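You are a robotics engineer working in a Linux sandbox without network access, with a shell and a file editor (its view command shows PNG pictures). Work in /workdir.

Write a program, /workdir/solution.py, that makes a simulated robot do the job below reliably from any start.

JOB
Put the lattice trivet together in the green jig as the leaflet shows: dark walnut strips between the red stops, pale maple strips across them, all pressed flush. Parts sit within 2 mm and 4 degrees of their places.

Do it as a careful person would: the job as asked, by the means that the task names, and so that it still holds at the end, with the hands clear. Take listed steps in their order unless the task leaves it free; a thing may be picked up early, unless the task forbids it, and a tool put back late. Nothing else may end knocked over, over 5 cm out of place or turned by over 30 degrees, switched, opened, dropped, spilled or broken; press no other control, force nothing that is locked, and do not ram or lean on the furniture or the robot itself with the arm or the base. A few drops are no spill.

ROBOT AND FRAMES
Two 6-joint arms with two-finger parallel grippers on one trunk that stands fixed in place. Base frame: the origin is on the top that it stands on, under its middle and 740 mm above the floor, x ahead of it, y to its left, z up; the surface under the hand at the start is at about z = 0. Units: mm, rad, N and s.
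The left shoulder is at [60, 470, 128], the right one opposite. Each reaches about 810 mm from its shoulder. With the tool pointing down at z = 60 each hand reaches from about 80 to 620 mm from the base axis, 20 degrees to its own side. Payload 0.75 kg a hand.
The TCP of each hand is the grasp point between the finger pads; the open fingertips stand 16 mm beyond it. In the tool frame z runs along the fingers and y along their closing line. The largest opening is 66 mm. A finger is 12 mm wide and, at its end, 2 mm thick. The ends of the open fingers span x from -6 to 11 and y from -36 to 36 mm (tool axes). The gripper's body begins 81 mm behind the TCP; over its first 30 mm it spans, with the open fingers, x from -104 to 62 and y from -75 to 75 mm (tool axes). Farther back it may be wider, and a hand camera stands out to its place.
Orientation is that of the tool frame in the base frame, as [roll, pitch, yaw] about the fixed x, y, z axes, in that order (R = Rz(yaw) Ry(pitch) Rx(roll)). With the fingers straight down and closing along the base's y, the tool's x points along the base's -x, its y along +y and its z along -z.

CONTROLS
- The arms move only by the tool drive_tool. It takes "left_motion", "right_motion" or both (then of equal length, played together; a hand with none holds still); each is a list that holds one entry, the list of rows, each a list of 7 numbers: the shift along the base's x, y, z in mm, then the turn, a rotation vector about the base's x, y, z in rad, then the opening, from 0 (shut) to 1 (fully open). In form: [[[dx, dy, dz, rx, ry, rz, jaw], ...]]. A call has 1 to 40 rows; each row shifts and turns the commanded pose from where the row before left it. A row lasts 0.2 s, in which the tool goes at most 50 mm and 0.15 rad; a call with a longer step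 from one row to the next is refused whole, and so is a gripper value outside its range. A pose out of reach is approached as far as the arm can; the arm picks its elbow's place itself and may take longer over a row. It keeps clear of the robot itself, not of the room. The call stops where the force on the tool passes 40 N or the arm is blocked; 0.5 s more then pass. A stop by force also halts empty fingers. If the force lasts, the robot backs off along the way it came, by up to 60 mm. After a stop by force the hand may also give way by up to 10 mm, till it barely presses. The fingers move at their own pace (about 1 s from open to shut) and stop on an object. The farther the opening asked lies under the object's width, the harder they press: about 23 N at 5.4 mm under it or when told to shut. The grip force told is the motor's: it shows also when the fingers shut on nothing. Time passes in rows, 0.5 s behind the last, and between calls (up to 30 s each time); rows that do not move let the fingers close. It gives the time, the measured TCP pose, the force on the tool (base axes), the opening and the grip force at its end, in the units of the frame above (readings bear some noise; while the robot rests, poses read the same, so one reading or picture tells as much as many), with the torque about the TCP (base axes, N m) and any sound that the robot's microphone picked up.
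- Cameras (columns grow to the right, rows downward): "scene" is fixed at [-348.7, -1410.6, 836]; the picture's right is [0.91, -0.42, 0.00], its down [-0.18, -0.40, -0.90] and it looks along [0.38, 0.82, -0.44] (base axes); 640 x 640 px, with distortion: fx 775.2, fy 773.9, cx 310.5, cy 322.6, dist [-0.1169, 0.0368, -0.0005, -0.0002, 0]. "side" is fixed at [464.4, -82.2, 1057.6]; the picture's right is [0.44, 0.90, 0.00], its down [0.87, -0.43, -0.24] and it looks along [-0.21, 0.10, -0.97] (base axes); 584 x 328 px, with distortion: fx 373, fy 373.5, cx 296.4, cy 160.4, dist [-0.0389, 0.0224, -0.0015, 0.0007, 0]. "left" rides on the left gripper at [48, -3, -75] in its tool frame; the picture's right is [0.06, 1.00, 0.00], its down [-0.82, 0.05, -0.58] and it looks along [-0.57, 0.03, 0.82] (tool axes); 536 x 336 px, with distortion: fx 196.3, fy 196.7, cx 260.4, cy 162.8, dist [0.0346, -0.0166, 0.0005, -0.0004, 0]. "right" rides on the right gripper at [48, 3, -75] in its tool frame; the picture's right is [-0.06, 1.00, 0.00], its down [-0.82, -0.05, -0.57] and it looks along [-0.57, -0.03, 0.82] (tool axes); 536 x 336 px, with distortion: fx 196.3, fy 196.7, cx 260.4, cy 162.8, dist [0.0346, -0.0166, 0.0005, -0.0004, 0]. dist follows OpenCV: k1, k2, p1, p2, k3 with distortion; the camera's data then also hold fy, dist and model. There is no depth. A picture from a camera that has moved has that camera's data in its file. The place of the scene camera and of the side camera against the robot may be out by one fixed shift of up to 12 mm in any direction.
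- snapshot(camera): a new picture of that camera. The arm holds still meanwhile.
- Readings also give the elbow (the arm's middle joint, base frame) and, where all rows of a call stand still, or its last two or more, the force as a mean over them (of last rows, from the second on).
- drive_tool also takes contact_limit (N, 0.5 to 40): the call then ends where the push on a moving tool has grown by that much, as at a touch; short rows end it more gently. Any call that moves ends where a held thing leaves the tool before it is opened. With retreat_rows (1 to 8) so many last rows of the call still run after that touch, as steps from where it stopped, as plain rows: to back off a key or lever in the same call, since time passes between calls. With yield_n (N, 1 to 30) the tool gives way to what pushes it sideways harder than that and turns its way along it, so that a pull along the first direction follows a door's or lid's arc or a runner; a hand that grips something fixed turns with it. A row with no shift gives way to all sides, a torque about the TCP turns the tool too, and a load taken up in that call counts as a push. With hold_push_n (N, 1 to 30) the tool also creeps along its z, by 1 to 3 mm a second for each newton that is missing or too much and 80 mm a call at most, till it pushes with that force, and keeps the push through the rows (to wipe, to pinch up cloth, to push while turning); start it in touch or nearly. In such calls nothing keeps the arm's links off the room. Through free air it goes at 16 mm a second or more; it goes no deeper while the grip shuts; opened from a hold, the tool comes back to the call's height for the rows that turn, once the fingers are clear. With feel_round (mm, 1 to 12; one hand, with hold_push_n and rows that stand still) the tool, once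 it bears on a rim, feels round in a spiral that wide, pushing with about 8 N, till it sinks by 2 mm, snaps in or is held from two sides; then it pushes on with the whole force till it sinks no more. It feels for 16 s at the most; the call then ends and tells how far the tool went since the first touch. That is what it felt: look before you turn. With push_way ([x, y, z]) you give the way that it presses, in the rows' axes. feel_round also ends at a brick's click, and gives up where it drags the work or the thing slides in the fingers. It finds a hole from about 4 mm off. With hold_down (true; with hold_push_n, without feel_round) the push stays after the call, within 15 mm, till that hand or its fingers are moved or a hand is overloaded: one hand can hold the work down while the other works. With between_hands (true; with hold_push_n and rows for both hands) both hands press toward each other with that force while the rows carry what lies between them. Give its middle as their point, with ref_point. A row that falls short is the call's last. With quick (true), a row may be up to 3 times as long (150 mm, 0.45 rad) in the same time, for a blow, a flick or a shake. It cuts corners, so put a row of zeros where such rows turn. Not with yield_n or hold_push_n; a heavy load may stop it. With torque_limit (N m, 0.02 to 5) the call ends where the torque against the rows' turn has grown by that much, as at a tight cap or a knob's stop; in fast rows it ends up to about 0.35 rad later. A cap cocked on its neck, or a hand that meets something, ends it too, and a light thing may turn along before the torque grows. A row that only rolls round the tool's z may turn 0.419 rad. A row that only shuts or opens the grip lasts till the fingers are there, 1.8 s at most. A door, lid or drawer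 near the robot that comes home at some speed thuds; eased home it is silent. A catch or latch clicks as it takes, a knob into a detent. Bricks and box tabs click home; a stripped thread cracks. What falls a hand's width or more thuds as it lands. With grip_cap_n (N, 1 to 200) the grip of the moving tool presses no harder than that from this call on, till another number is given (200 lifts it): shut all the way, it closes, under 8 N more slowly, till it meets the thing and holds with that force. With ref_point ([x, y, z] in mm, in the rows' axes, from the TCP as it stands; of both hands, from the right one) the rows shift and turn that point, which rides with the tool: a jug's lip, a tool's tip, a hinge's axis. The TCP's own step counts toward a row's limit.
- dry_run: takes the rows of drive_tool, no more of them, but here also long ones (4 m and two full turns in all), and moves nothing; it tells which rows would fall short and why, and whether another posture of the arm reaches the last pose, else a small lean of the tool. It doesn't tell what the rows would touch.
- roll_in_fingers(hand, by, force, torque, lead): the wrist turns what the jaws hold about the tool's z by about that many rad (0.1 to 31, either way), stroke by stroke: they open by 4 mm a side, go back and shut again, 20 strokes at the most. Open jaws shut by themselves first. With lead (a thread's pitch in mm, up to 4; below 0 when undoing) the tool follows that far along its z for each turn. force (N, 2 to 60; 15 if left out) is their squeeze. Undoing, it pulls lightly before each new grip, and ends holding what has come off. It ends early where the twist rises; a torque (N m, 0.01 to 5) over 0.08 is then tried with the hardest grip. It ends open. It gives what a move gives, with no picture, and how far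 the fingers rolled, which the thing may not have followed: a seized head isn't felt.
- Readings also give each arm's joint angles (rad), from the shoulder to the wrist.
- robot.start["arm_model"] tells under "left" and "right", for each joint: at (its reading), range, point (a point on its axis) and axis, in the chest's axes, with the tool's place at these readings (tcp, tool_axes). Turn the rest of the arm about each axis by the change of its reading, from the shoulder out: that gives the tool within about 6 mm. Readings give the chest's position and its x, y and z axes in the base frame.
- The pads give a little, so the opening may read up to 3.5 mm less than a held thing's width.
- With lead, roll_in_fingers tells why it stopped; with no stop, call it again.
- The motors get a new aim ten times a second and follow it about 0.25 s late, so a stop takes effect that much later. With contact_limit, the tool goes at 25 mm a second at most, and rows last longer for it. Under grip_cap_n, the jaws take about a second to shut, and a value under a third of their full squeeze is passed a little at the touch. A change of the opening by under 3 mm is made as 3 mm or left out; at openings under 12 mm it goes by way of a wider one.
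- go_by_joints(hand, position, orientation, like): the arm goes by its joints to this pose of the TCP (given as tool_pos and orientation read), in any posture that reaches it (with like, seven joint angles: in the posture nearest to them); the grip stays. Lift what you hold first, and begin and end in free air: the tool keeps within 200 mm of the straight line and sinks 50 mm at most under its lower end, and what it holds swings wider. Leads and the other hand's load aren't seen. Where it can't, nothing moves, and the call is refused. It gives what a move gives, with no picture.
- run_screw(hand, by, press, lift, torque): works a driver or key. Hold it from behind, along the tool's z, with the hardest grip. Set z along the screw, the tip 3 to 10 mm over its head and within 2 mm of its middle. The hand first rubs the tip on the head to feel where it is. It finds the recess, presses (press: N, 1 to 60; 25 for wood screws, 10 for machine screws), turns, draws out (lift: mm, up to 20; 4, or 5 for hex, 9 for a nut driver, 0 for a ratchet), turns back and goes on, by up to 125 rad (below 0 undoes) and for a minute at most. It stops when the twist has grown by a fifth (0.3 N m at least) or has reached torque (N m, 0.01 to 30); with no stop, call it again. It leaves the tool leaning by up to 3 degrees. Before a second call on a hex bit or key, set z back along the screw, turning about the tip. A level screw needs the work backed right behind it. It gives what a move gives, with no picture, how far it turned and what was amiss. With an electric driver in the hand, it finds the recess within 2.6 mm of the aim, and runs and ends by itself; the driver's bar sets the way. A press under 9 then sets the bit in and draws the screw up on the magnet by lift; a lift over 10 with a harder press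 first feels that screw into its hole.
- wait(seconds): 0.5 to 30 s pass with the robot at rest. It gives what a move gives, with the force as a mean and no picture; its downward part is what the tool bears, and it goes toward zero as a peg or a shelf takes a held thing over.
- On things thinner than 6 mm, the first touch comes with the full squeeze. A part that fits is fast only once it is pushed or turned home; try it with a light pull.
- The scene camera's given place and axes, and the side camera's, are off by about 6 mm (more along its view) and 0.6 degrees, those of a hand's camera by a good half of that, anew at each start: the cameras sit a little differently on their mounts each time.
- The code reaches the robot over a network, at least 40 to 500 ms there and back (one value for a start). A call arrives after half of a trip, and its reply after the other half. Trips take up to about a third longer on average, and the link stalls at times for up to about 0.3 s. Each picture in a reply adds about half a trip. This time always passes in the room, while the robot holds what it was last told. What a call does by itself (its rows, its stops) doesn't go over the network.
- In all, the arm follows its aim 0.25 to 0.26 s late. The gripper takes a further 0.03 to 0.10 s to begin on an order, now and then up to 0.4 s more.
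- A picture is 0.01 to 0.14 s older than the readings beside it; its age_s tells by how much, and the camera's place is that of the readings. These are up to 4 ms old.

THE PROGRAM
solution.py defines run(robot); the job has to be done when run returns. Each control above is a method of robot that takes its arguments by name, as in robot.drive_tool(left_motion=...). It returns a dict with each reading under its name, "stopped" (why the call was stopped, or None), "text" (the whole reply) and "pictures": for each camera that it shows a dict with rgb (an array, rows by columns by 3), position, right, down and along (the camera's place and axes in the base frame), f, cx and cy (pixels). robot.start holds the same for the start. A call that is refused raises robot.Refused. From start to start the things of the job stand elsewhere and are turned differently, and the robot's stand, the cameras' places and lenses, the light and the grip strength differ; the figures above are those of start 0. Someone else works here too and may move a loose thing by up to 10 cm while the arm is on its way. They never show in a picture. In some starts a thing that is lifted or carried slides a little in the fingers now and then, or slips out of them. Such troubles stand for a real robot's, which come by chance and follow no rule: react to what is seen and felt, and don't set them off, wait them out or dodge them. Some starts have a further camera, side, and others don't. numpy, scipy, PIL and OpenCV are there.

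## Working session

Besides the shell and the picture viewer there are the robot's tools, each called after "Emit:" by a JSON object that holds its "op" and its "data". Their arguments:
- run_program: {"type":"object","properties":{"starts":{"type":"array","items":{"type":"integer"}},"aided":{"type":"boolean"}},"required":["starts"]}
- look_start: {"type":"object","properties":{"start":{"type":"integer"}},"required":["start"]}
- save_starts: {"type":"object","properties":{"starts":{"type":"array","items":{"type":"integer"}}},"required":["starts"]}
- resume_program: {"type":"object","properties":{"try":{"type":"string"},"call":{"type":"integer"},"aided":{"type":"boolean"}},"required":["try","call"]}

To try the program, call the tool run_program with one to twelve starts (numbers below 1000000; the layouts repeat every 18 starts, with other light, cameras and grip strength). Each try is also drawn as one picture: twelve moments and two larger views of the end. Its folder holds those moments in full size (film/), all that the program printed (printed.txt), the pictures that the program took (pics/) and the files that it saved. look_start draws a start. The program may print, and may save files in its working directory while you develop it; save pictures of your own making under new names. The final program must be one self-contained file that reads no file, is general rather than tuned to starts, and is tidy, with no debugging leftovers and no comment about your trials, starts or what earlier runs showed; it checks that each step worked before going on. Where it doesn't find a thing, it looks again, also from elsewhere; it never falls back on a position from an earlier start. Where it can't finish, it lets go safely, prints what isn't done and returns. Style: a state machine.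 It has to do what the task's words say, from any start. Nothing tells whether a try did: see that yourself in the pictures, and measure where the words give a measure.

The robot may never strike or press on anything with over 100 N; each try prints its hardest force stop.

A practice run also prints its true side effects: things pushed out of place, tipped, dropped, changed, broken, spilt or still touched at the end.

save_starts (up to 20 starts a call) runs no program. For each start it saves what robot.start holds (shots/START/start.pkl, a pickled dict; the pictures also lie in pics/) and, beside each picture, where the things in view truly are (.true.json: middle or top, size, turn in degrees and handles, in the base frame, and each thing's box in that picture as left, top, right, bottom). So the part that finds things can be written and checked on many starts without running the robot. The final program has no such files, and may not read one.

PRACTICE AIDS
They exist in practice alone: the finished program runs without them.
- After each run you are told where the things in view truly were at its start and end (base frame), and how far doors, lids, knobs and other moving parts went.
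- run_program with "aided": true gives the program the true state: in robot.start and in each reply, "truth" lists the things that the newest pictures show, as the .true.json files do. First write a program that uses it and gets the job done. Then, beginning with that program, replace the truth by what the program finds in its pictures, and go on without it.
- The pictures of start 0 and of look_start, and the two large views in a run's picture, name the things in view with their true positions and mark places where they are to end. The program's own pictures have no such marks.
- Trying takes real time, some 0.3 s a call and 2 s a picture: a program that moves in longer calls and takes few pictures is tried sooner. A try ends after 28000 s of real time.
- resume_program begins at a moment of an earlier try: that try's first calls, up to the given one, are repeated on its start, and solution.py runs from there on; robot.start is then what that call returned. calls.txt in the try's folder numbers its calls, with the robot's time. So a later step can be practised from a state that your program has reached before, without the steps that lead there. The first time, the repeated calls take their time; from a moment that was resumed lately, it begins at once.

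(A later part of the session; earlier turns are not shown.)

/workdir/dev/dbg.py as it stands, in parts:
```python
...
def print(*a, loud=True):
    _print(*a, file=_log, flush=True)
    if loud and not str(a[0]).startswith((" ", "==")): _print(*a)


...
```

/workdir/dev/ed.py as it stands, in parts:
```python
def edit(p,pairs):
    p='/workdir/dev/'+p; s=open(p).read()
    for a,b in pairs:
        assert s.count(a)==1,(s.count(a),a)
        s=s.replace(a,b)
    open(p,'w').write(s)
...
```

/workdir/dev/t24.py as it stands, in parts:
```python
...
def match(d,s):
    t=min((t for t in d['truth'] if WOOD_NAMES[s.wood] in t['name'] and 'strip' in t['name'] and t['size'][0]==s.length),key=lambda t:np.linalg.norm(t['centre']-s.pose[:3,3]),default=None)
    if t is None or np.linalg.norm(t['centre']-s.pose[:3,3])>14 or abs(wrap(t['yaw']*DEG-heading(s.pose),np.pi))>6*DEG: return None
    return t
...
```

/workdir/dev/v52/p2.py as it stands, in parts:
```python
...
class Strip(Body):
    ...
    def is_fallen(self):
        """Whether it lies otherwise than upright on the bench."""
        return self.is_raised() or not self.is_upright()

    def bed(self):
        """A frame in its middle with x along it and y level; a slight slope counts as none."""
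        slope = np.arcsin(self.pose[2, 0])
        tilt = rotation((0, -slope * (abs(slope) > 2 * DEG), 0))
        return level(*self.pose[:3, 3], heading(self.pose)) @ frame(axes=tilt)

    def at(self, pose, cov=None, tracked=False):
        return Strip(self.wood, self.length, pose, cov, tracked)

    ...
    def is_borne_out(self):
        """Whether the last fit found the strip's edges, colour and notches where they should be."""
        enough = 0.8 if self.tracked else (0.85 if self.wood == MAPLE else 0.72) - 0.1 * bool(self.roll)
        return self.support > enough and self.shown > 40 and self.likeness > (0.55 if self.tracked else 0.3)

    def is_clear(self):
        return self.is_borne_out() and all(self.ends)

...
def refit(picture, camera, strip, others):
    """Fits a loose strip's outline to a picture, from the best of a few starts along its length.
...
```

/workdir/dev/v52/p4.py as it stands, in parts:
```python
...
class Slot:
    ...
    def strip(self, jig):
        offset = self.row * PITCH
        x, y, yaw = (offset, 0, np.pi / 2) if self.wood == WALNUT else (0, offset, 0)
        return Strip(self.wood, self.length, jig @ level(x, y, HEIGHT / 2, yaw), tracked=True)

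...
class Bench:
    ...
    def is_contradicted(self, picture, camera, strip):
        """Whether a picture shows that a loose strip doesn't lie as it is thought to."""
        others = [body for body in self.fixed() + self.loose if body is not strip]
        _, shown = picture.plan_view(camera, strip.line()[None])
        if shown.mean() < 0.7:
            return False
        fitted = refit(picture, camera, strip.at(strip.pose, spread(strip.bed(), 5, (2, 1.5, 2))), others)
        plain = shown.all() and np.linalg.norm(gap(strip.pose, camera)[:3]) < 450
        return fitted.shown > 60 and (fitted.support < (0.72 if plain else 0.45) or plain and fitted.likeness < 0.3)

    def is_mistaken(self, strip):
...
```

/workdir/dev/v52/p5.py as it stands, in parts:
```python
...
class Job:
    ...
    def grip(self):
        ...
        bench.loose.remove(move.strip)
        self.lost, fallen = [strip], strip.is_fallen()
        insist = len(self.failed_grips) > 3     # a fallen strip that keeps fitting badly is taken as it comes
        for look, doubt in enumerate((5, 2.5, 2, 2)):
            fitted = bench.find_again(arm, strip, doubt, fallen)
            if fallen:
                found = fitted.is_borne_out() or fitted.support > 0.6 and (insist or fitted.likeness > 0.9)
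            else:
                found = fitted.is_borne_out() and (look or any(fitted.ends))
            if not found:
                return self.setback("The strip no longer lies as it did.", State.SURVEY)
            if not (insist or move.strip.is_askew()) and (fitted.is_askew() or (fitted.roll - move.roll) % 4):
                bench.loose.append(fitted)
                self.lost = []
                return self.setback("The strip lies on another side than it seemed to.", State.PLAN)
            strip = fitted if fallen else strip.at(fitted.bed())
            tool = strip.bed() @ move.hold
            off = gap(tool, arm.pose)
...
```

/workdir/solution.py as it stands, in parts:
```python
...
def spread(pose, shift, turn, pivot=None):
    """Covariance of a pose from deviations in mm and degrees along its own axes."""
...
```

```bash
cd /workdir; cut -c1-210 runs/055_start620/log.txt | grep -v "      look" | head -120
```

```text
== CALIBRATE t=0 pic=0
   calib left 1 [ 0.   0.2  0.5 -4.4 -0.5  2.8] [380.3  40.6  12. ] 0.6
   calib left 2 [-0.   0.5 -0.1 -4.4 -0.1  2.9] [380.5  40.3  12. ] 0.8
   calib left 3 [ 0.   0.4  0.2 -4.4 -0.3  3. ] [380.1  40.4  12. ] 0.8
   calib left 4 [ 0.   0.4  0.1 -4.3 -0.3  3.2] [380.3  40.3  12. ] 1.1
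   calib right 1 [ 0.4  0.4 -0.5 -0.8  1.  -2. ] [368.4  31.4  12. ] -0.6
   calib right 2 [ 0.4  0.4 -0.5 -0.8  1.3 -2.3] [368.4  30.9  12. ] -0.5
   calib right 3 [ 0.3  0.3 -0.5 -0.9  1.3 -2.6] [368.7  30.5  12. ] -0.3
   calib right 4 [ 0.3  0.3 -0.4 -0.9  1.2 -2.6] [368.4  30.4  12. ] -0.3
== SURVEY t=404.9 pic=10
       slot3+1 walnut 208.0 [411.5  30.1  21.3] 90.0 sup 0.94 119 roll 0 like 0.75 [0, 1] truth 208.0 [413.0, 28.0, 24.0] -90.0 tilt 1 [12.0, 35.0]
       spot walnut 208.0 [411.5  30.1  21.3] 90.0 sup 0.94 119 roll 0 like 0.75 [0, 1] truth 208.0 [413.0, 28.0, 24.0] -90.0 tilt 1 [12.0, 35.0]
       spot maple 208.0 [ 337.7 -125.7    6.5] -0.1 sup 0.99 176 roll 1 like 0.95 [1, 1] truth 208.0 [341.0, -127.0, 9.0] 0.0 tilt 0 [0.0, 18.0]
       spot maple 124.0 [ 378.1 -172.2    8.6] 9.0 sup 1.0 108 roll 1 like 0.92 [1, 1] truth 124.0 [382.0, -173.0, 9.0] 9.0 tilt 0 [0.0, 18.0]
       spot maple 124.0 [ 345.4 -335.7    5.5] -27.6 sup 1.0 108 roll 0 like 0.9 [1, 1] truth 124.0 [350.0, -337.0, 9.0] -27.0 tilt 0 [0.0, 18.0]
       spot maple 208.0 [ 359.3 -266.4   32.1] 1.4 sup 0.95 156 roll -1 like 0.95 [1, 1] truth 208.0 [359.0, -264.0, 9.0] 2.0 tilt 0 [0.0, 18.0]
       spot maple 208.0 [ 352.8 -224.1    8.4] 1.0 sup 1.0 176 roll 0 like 0.95 [1, 1] truth 208.0 [357.0, -225.0, 9.0] 2.0 tilt 0 [0.0, 18.0]
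       spot walnut 124.0 [355.7 247.    9.1] -2.4 sup 0.98 124 roll 0 like 0.83 [1, 1] truth 124.0 [357.0, 245.0, 9.0] -2.0 tilt 0 [0.0, 18.0]
       spot walnut 124.0 [427.9 407.7  31.4] 24.9 sup 0.96 139 roll 2 like 0.75 [1, 1] truth 124.0 [442.0, 417.0, 9.0] 25.0 tilt 0 [0.0, 18.0]
== PLAN t=452.7 pic=14
   move left 57.7 None [427.9 407.7  31.4] 24.9 [370.6 395.4   9. ] -0.3 [-18.    0.   13.5] roll 0 way [[57.0, 378.0], [54.0, 378.0], [0.0, 365.0]]
== GRIP t=452.7 pic=14
       grip walnut 124.0 [441.8 417.7  10.4] 24.5 sup 0.91 141 roll 1 like 0.71 [1, 1] truth 124.0 [442.0, 417.0, 9.0] 25.0 tilt 0 [0.0, 18.0]
   grip [441.8 417.7  10.4] [  21.1   18.2 -101.8    0.    -0.8   -0.5]
       grip walnut 124.0 [442.1 418.    6.4] 24.1 sup 0.99 114 roll 1 like 0.84 [1, 1] truth 124.0 [442.0, 417.0, 9.0] 25.0 tilt 0 [0.0, 18.0]
   grip [442.1 418.    6.4] [ -4.4  -2.1 -31.6   2.2  -4.4  -0.7]
       grip walnut 124.0 [442.  418.1   5.8] 24.2 sup 0.99 126 roll 0 like 0.97 [1, 1] truth 124.0 [442.0, 417.0, 9.0] 25.0 tilt 0 [0.0, 18.0]
   grip [442.  418.1   5.8] [  1.3  -0.4 -23.2   0.2  -0.4  -0.1]
   width 13.3 [ 0.3  0.3  0.1 -0.1 -0.3  0.3]
== CARRY t=470.2 pic=17
== SET_ASIDE t=476.3 pic=17
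== PLAN t=485.1 pic=17
   move right 59.3 None [ 359.3 -266.4   32.1] 1.4 [ 167.  -208.4    9. ] 89.7 [-60.    0.   13.5] roll 0 way [[-7.0, -297.0], [-200.0, -240.0]]
== GRIP t=489.1 pic=17
       grip maple 208.0 [ 353.1 -262.5   25.8] 1.7 sup 0.93 176 roll -1 like 0.92 [1, 1] truth 208.0 [359.0, -264.0, 9.0] 2.0 tilt 0 [0.0, 18.0]
   grip [ 353.1 -262.5   25.8] [ 17.    6.  -82.5   0.5  -0.9   0.2]
       grip maple 208.0 [ 356.  -262.8   15.9] 1.6 sup 0.96 176 roll 3 like 0.85 [1, 1] truth 208.0 [359.0, -264.0, 9.0] 2.0 tilt 0 [0.0, 18.0]
   grip [ 356.  -262.8   15.9] [  3.5  -0.3 -31.3  -0.2   2.7   0.2]
   width 12.9 [-2.  -2.3  0.3 -0.3  0.1 -0.1]
== CARRY t=499.2 pic=19
== SET_ASIDE t=506.7 pic=19
== PLAN t=515.5 pic=19
== PRESS t=515.5 pic=19
   over [ 0.3  1.8 -0.1]
   pressed [-0.6  0.5  0.2] F [0.8 0.5 2.1]
   pressed [-0.7  0.1 -0.6] F [3.2 3.  8.1]
   over [-0.3  1.  -0.2]
   pressed [ 0.6 -0.3  0.5] F [ 3.6 -4.7  9.6]
   pressed [ 0.5 -0.3  0.4] F [ 1.7 -2.4 10.3]
== CHECK t=548.7 pic=21
       slot3+1 walnut 208.0 [410.3  30.   20.4] 89.6 sup 0.82 191 roll -1 like 0.88 [1, 0] truth 208.0 [413.0, 30.0, 21.0] -90.0 tilt 0 [12.0, 30.0]
   check long walnut strip in row +1 [-0.1  0.3 -0.6 -0.1 -0.1 -0.7]
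== PLAN t=554.2 pic=22
   move left 1.4 short walnut strip in row -2 [355.7 247.    9.1] -2.4 [284.4  30.9  21. ] -90.3 [-18.    0.   13.5] roll 0 way [[-14.0, 217.0], [-84.0, 198.0], [-84.0, -0.0]]
== GRIP t=554.2 pic=22
       grip walnut 124.0 [354.7 246.6   9.6] -1.9 sup 1.0 126 roll 0 like 0.99 [1, 1] truth 124.0 [357.0, 245.0, 9.0] -2.0 tilt 0 [0.0, 18.0]
   grip [354.7 246.6   9.6] [ 18.6   0.3 -86.1   0.6   1.5  -0.1]
       grip walnut 124.0 [355.9 246.4   7.9] -2.3 sup 0.95 126 roll 0 like 0.92 [1, 1] truth 124.0 [357.0, 245.0, 9.0] -2.0 tilt 0 [0.0, 18.0]
   grip [355.9 246.4   7.9] [  0.7  -2.1 -21.4   0.1  -0.9  -0.2]
   width 13.3 [-1.  -1.1  0.2 -0.   0.1 -0.3]
== CARRY t=566.4 pic=24
       held walnut 124.0 [285.  228.4  69.5] -91.2 sup 0.95 114 roll 0 like 0.0 [1, 1] truth 124.0 [285.0, 228.0, 71.0] -91.0 tilt 0 [61.0, 80.0]
   inhand [ 1.  -0.2  0.5 -0.1  0.3  0.6]
== SEAT t=577.7 pic=25
       held walnut 124.0 [284.2  25.9  37.7] -90.3 sup 0.92 104 roll 0 like 0.0 [1, 1] truth 124.0 [286.0, 25.0, 38.0] -90.0 tilt 0 [28.0, 47.0]
   inhand [ 0.   0.1 -0.2 -0.2  0.1 -0.1]
   hover [-0.6 -0.7 -1.6 -0.6 -0.5 -2. ]
   hover [1.3 0.5 0.4 1.3 0.6 0.7]
   hover [ 0.1  0.6 -2.1  0.1  0.7 -1.8]
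   hover [ 0.2 -0.7  0.2  0.2 -0.3  0. ]
   level 0 [1.  0.6 2.3 1.  0.7 2.5] F [0.6 0.1 4.5]
   pushed [ 0.1  0.5 -0.2  0.1  0.6 -0.8] F [-2.3  3.2  5.8]
       held walnut 124.0 [284.5  31.4  20.5] -90.0 sup 0.87 85 roll 0 like 0.0 [0, 1] truth 124.0 [287.0, 30.0, 21.0] -90.0 tilt 0 [12.0, 30.0]
   inhand [ 0.   0.   0.3  0.   0.5 -0.2]
   down 3 [-0.5 -0.4  0.  -0.5  0.4 -0.9] F [-2.3  3.2  5.8]
   tipz 19.1 width 28.1
   slid 5 [ 8.4 -1.2 -0.3] F [-4.8  7.2  0.7]
== PRESS t=600.8 pic=27
== CHECK t=600.8 pic=27
       slot3-2 walnut 124.0 [285.   30.9  20.1] 89.6 sup 0.93 105 roll 0 like 0.98 [0, 0] truth 124.0 [287.0, 30.0, 21.0] -90.0 tilt 0 [12.0, 30.0]
   check short walnut strip in row -2 [-0.  -0.6 -0.6 -0.  -0.6 -1.1]
== PLAN t=602.9 pic=28
   move left 6.8 short walnut strip in row +2 [370.6 395.4   9. ] -0.3 [452.4  29.9  21. ] -90.3 [-23.8   0.   13.5] roll 0 way [[0.0, 365.0], [54.0, 198.0], [84.0, 198.0], [84.0, 0.0]]
== GRIP t=602.9 pic=28
       grip walnut 124.0 [370.1 396.6   5.7] -0.2 sup 0.98 99 roll 0 like 0.93 [0, 1] truth 124.0 [368.0, 395.0, 9.0] 0.0 tilt 0 [0.0, 18.0]
   grip [370.1 396.6   5.7] [ -3.   22.2 -75.4   0.8   0.9   0.3]
       grip walnut 124.0 [368.2 396.1   7.5] -0.5 sup 0.87 115 roll 0 like 0.97 [1, 1] truth 124.0 [368.0, 395.0, 9.0] 0.0 tilt 0 [0.0, 18.0]
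   grip [368.2 396.1   7.5] [  8.5  -0.9 -18.2  -0.2  -0.5  -0.4]
   width 13.3 [-0.4 -1.1 -0.5  0.2 -0.1 -0.3]
== CARRY t=615.0 pic=30
       held walnut 124.0 [453.1 226.2  67. ] -91.2 sup 0.97 104 roll 0 like 0.0 [1, 1] truth 124.0 [455.0, 227.0, 68.0] -91.0 tilt 1 [58.0, 79.0]
   inhand [-0.1 -0.1  0.6  0.2  0.3  0.1]
== SEAT t=627.1 pic=31
       held walnut 124.0 [452.5  25.2  34.8] -90.1 sup 0.95 97 roll 0 like 0.0 [1, 1] truth 124.0 [456.0, 25.0, 35.0] -90.0 tilt 0 [26.0, 44.0]
   inhand [ 0.  -0.   0.   0.2  0.  -0.1]
   hover [-1.7  0.4 -5.7 -1.7  1.  -6.3]
   hover [-0.3 -1.7 -4.8 -0.3 -1.4 -6. ]
   hover [ 1.3  0.1 -1.3  1.3  0.4 -1.4]
   hover [ 1.2  0.6 -0.8  1.2  0.8 -0.9]
   hover [-0.3  0.6  0.2 -0.3  0.8  0.5]
   hover [0.8 0.2 1.2 0.8 0.4 1.8]
   level 0 [0.9 0.9 6.8 0.9 1.1 7.6] F [-1.8  0.7  2.4]
   pushed [-1.6  0.2  4.1 -1.6 -0.2  3.4] F [ 1.6 -0.3  5. ]
       held walnut 124.0 [453.3  31.7  25.6] -90.4 sup 0.92 74 roll 0 like 0.0 [0, 1] truth 124.0 [457.0, 32.0, 25.0] -90.0 tilt 1 [15.0, 35.0]
   inhand [-0.3  0.  -0.2 -0.1 -0.5 -0.1]
   down 3 [-1.8  0.9  4.2 -1.9  0.8  5.1] F [ 1.6 -0.3  5. ]
       held walnut 124.0 [453.   23.1  40.1] -90.1 sup 0.97 99 roll 1 like 0.0 [1, 1] truth 124.0 [456.0, 23.0, 41.0] -90.0 tilt 1 [31.0, 51.0]
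   inhand [ 0.4  0.1  0.6 -0.1  1.4 -0.1]
   hover [1.2 1.4 4.1 1.2 0.8 4.1]
   hover [-0.6  0.3  0.1 -0.6  0.7  0.6]
   hover [-1.2 -0.6  0.2 -1.2 -0.8 -0.2]
   hover [0.4 0.9 3.5 0.4 1.1 3.4]
   hover [-0.2  1.2 -0.4 -0.2  1.1 -0.5]
   hover [-1.9 -0.6 -1.  -1.9 -0.6 -1.9]
   level 0 [ 1.   0.1  2.1  1.  -0.   2.2] F [1.  0.8 2.7]
   pushed [-0.  -0.8 -0.9 -0.  -1.1 -1.2] F [ 3.7 -2.8  7.9]
       held walnut 124.0 [451.6  30.3  20.6] -90.4 sup 0.87 76 roll 0 like 0.0 [0, 1] truth 124.0 [455.0, 30.0, 21.0] -90.0 tilt 0 [12.0, 30.0]
   inhand [ 0.1 -0.1  0.1 -0.   0.1 -0. ]
   down 3 [-0.4 -0.7 -0.4 -0.4 -0.9 -0.4] F [ 3.7 -2.8  7.9]
   tipz 19.3 width 28.1
```

```bash
cd /workdir; sed -i 's/^RESUME = \[.*/RESUME = None/' dev/dbg.py; cat > tmp/q.py <<'E'
import glob,re,numpy as np
# all logged grip fits with truth: which would newly pass, and were they right?
pat=re.compile(r"\s+grip (\w+) ([\d.]+) \[([^\]]+)\] ([-\d.]+) sup ([\d.]+) (\d+) roll (-?\d+) like ([-\d.]+) \[(\d), (\d)\] truth ([\d.]+) \[([^\]]+)\] ([-\d.]+)")
n=0
for f in sorted(glob.glob('runs/*/log.txt')):
    for l in open(f):
        m=pat.match(l)
        if not m: continue
        n+=1
        wood,L,p,yaw,sup,shown,roll,like,e0,e1,tl,tp,ty=m.groups()
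        p=np.array(p.split(),float); tp=np.array(tp.split(','),float); sup=float(sup); like=float(like)
        old=sup>(0.85 if wood=='maple' else 0.72) and like>0.3 and int(shown)>40
        new=sup>0.6 and like>0.85 and (e0=='1' or e1=='1')
        if new and not old and p[2]<14 and roll=='0':
            print(f[5:17],wood,L,tl,'sup',sup,'like',like,e0,e1,'err',np.round(p-tp,1),round((float(yaw)-float(ty)+90)%180-90,1))
print(n)
E
python tmp/q.py
```

```text
024_start35/ walnut 208.0 208.0 sup 0.62 like 1.0 1 1 err [ 5.1 -5.9  4.1] -2.0
024_start35/ walnut 124.0 124.0 sup 0.71 like 0.87 1 1 err [14.  -6.1  3.4] -1.3
024_start35/ walnut 124.0 124.0 sup 0.71 like 0.92 1 1 err [19.2 -8.7  0.6] -1.0
054_start620 walnut 208.0 208.0 sup 0.71 like 0.99 1 1 err [ 2.1  0.5 -0.2] -1.0
054_start620 walnut 208.0 208.0 sup 0.7 like 0.91 1 1 err [ 2.3  0.9 -0.6] -1.0
054_start620 walnut 208.0 208.0 sup 0.72 like 0.93 1 1 err [1.9 0.2 0.1] -1.1
3459
```

```bash
cd /workdir; grep -E "^       grip|calib" runs/024_start35/log.txt | cut -c1-170 | head -30
```

```text
   calib left 1 [ 1.3  0.9 -1.7 -0.9 -5.1 -2.1] [282.7 -26.6  12. ] -1.1
   calib left 2 [ 1.3  1.  -1.6 -0.9 -5.2 -2.1] [283.2 -26.9  12. ] -1.1
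   calib left 3 [ 1.2  0.9 -1.5 -0.9 -5.3 -2.3] [283.1 -26.9  12. ] -1.1
   calib left 4 [ 1.3  0.8 -1.2 -0.9 -5.6 -2.2] [283.1 -26.9  12. ] -1.1
   calib right 1 [-3.2 -0.6  1.   2.5  1.1  2.8] [282.4 -27.   12. ] -1.2
   calib right 2 [-3.2 -0.6  0.9  2.7  1.2  3. ] [281.5 -27.   12. ] -1.3
   calib right 3 [-3.2 -0.7  1.1  2.7  1.1  3. ] [281.2 -27.1  12. ] -1.3
   calib right 4 [-3.1 -0.7  1.2  2.8  1.   3.2] [280.5 -27.   12. ] -1.4
       grip walnut 208.0 [276.8 221.8  10.1] -4.0 sup 0.84 198 roll 0 like 0.94 [1, 1] truth 208.0 [261.0, 229.0, 9.0] -3.0 tilt 0 [0.0, 18.0]
       grip walnut 208.0 [278.2 222.1  10.4] -4.1 sup 0.84 198 roll 0 like 0.99 [1, 1] truth 208.0 [261.0, 229.0, 9.0] -3.0 tilt 0 [0.0, 18.0]
       grip walnut 208.0 [293.3 190.9  24.2] -107.7 sup 0.84 123 roll -1 like 0.99 [1, 1] truth 208.0 [278.0, 199.0, 25.0] -106.0 tilt 90 [18.0, 32.0]
       grip walnut 208.0 [294.7 191.7  26.3] -107.9 sup 0.91 134 roll -1 like 0.99 [1, 1] truth 208.0 [278.0, 199.0, 25.0] -106.0 tilt 90 [18.0, 32.0]
       grip walnut 208.0 [258.4 268.6  10.7] -7.3 sup 0.96 198 roll 0 like 1.0 [1, 1] truth 208.0 [242.0, 275.0, 9.0] -6.0 tilt 0 [0.0, 18.0]
       grip walnut 208.0 [260.8 268.1  11. ] -7.4 sup 0.88 198 roll 0 like 0.76 [1, 1] truth 208.0 [242.0, 275.0, 9.0] -6.0 tilt 0 [0.0, 18.0]
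       grip walnut 208.0 [225.4 120.5  39.2] -89.1 sup 0.39 184 roll 1 like 0.92 [0, 1] truth 208.0 [210.0, 137.0, 24.0] -87.0 tilt 126 [9.0, 38.0]
       grip walnut 208.0 [295.1 144.1  13.1] -7.0 sup 0.62 198 roll 0 like 1.0 [1, 1] truth 208.0 [290.0, 150.0, 9.0] -5.0 tilt 0 [0.0, 18.0]
       grip walnut 208.0 [118.2 155.9   9.2] -91.0 sup 0.78 198 roll 0 like 0.96 [1, 1] truth 208.0 [103.0, 161.0, 9.0] -90.0 tilt 0 [0.0, 18.0]
       grip walnut 208.0 [117.8 157.4   8.8] -91.1 sup 0.88 198 roll 0 like 0.95 [1, 1] truth 208.0 [103.0, 161.0, 9.0] -90.0 tilt 0 [0.0, 18.0]
       grip walnut 208.0 [304.2 143.3   8.3] -7.0 sup 0.72 198 roll 0 like 0.84 [1, 1] truth 208.0 [289.0, 150.0, 9.0] -5.0 tilt 0 [0.0, 18.0]
       grip walnut 124.0 [264.2 174.2  20.3] 11.0 sup 0.2 129 roll -1 like 0.0 [0, 1] truth 124.0 [248.0, 191.0, 9.0] 0.0 tilt 0 [0.0, 18.0]
       grip walnut 208.0 [302.8 142.9   9.9] 173.4 sup 0.85 198 roll 0 like 0.97 [1, 1] truth 208.0 [289.0, 150.0, 9.0] -5.0 tilt 0 [0.0, 18.0]
       grip walnut 208.0 [302.6 141.5  10.8] 173.5 sup 0.83 198 roll 0 like 0.96 [1, 1] truth 208.0 [289.0, 150.0, 9.0] -5.0 tilt 0 [0.0, 18.0]
       grip walnut 124.0 [262.  184.9  12.4] -1.3 sup 0.71 126 roll 0 like 0.87 [1, 1] truth 124.0 [248.0, 191.0, 9.0] 0.0 tilt 0 [0.0, 18.0]
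       grip walnut 208.0 [306.8 221.5   6.9] -3.6 sup 0.76 198 roll 0 like 0.94 [1, 1] truth 208.0 [291.0, 230.0, 9.0] -2.0 tilt 0 [0.0, 18.0]
       grip walnut 208.0 [308.7 222.3   9.8] -3.4 sup 0.74 198 roll 0 like 0.95 [1, 1] truth 208.0 [291.0, 230.0, 9.0] -2.0 tilt 0 [0.0, 18.0]
       grip walnut 208.0 [ 504.2 -622.5    3.5] -4.3 sup 0.35 142 roll 2 like 0.41 [0, 1] truth 208.0 [271.0, -20.0, 21.0] -90.0 tilt 0 [12.0, 30.0]
       grip walnut 208.0 [211.8 117.5  22.3] -38.5 sup 0.96 151 roll -1 like 0.96 [1, 1] truth 208.0 [198.0, 123.0, 24.0] 143.0 tilt 137 [0.0, 49.0]
       grip walnut 208.0 [212.9 115.1  21.7] -38.1 sup 0.97 140 roll -2 like 0.92 [1, 1] truth 208.0 [198.0, 123.0, 24.0] 143.0 tilt 137 [0.0, 49.0]
       grip walnut 208.0 [214.1 117.2  28.1] -38.2 sup 0.81 164 roll 2 like 0.92 [0, 1] truth 208.0 [198.0, 123.0, 25.0] 143.0 tilt 171 [0.0, 50.0]
       grip walnut 208.0 [212.4 115.9  22. ] -37.7 sup 0.92 107 roll 2 like 0.91 [0, 1] truth 208.0 [198.0, 123.0, 25.0] 143.0 tilt 171 [0.0, 50.0]
```

```bash
cd /workdir/dev; python - <<'E'
exec(open('/workdir/dev/ed.py').read())
edit('p2.py',[('''    def is_clear(self):
''','''    def is_unmistakable(self):
        """Whether its notches and an end show so plainly that some edges may be lost in a neighbour's shadow."""
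        return self.support > 0.6 and self.shown > 40 and self.likeness > 0.85 and any(self.ends)

    def is_clear(self):
''')])
edit('p4.py',[('''        if shown.mean() < 0.7:
            return False
        fitted = refit(picture, camera, strip.at(strip.pose, spread(strip.bed(), 5, (2, 1.5, 2))), others)
''','''        if shown.mean() < 0.7:
            return False
        fitted = refit(picture, camera, strip.at(strip.pose, spread(strip.bed(), 5, (2, 1.5, 2))), others)
        if not strip.is_fallen() and fitted.is_unmistakable():
            return False
''')])
edit('p5.py',[('''                found = fitted.is_borne_out() and (look or any(fitted.ends))
''','''                found = fitted.is_unmistakable() or fitted.is_borne_out() and (look or any(fitted.ends))
''')])
E
cd ..; dev/build.sh final; awk 'length>120' solution.py; grep -c DBG solution.py; diff solution.py dev/v52/solution.py; mkdir -p dev/v56; cp solution.py dev/p?.py dev/v56/; md5sum solution.py
```

```text
1898 ../solution.py
0
275,278d274
<     def is_unmistakable(self):
<         """Whether its notches and an end show so plainly that some edges may be lost in a neighbour's shadow."""
<         return self.support > 0.6 and self.shown > 40 and self.likeness > 0.85 and any(self.ends)
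< 
1147,1148d1142
<         if not strip.is_fallen() and fitted.is_unmistakable():
<             return False
1722c1716
<                 found = fitted.is_unmistakable() or fitted.is_borne_out() and (look or any(fitted.ends))
---
>                 found = fitted.is_borne_out() and (look or any(fitted.ends))
532b03ebcf71f972d18637a88e311a49  solution.py
```

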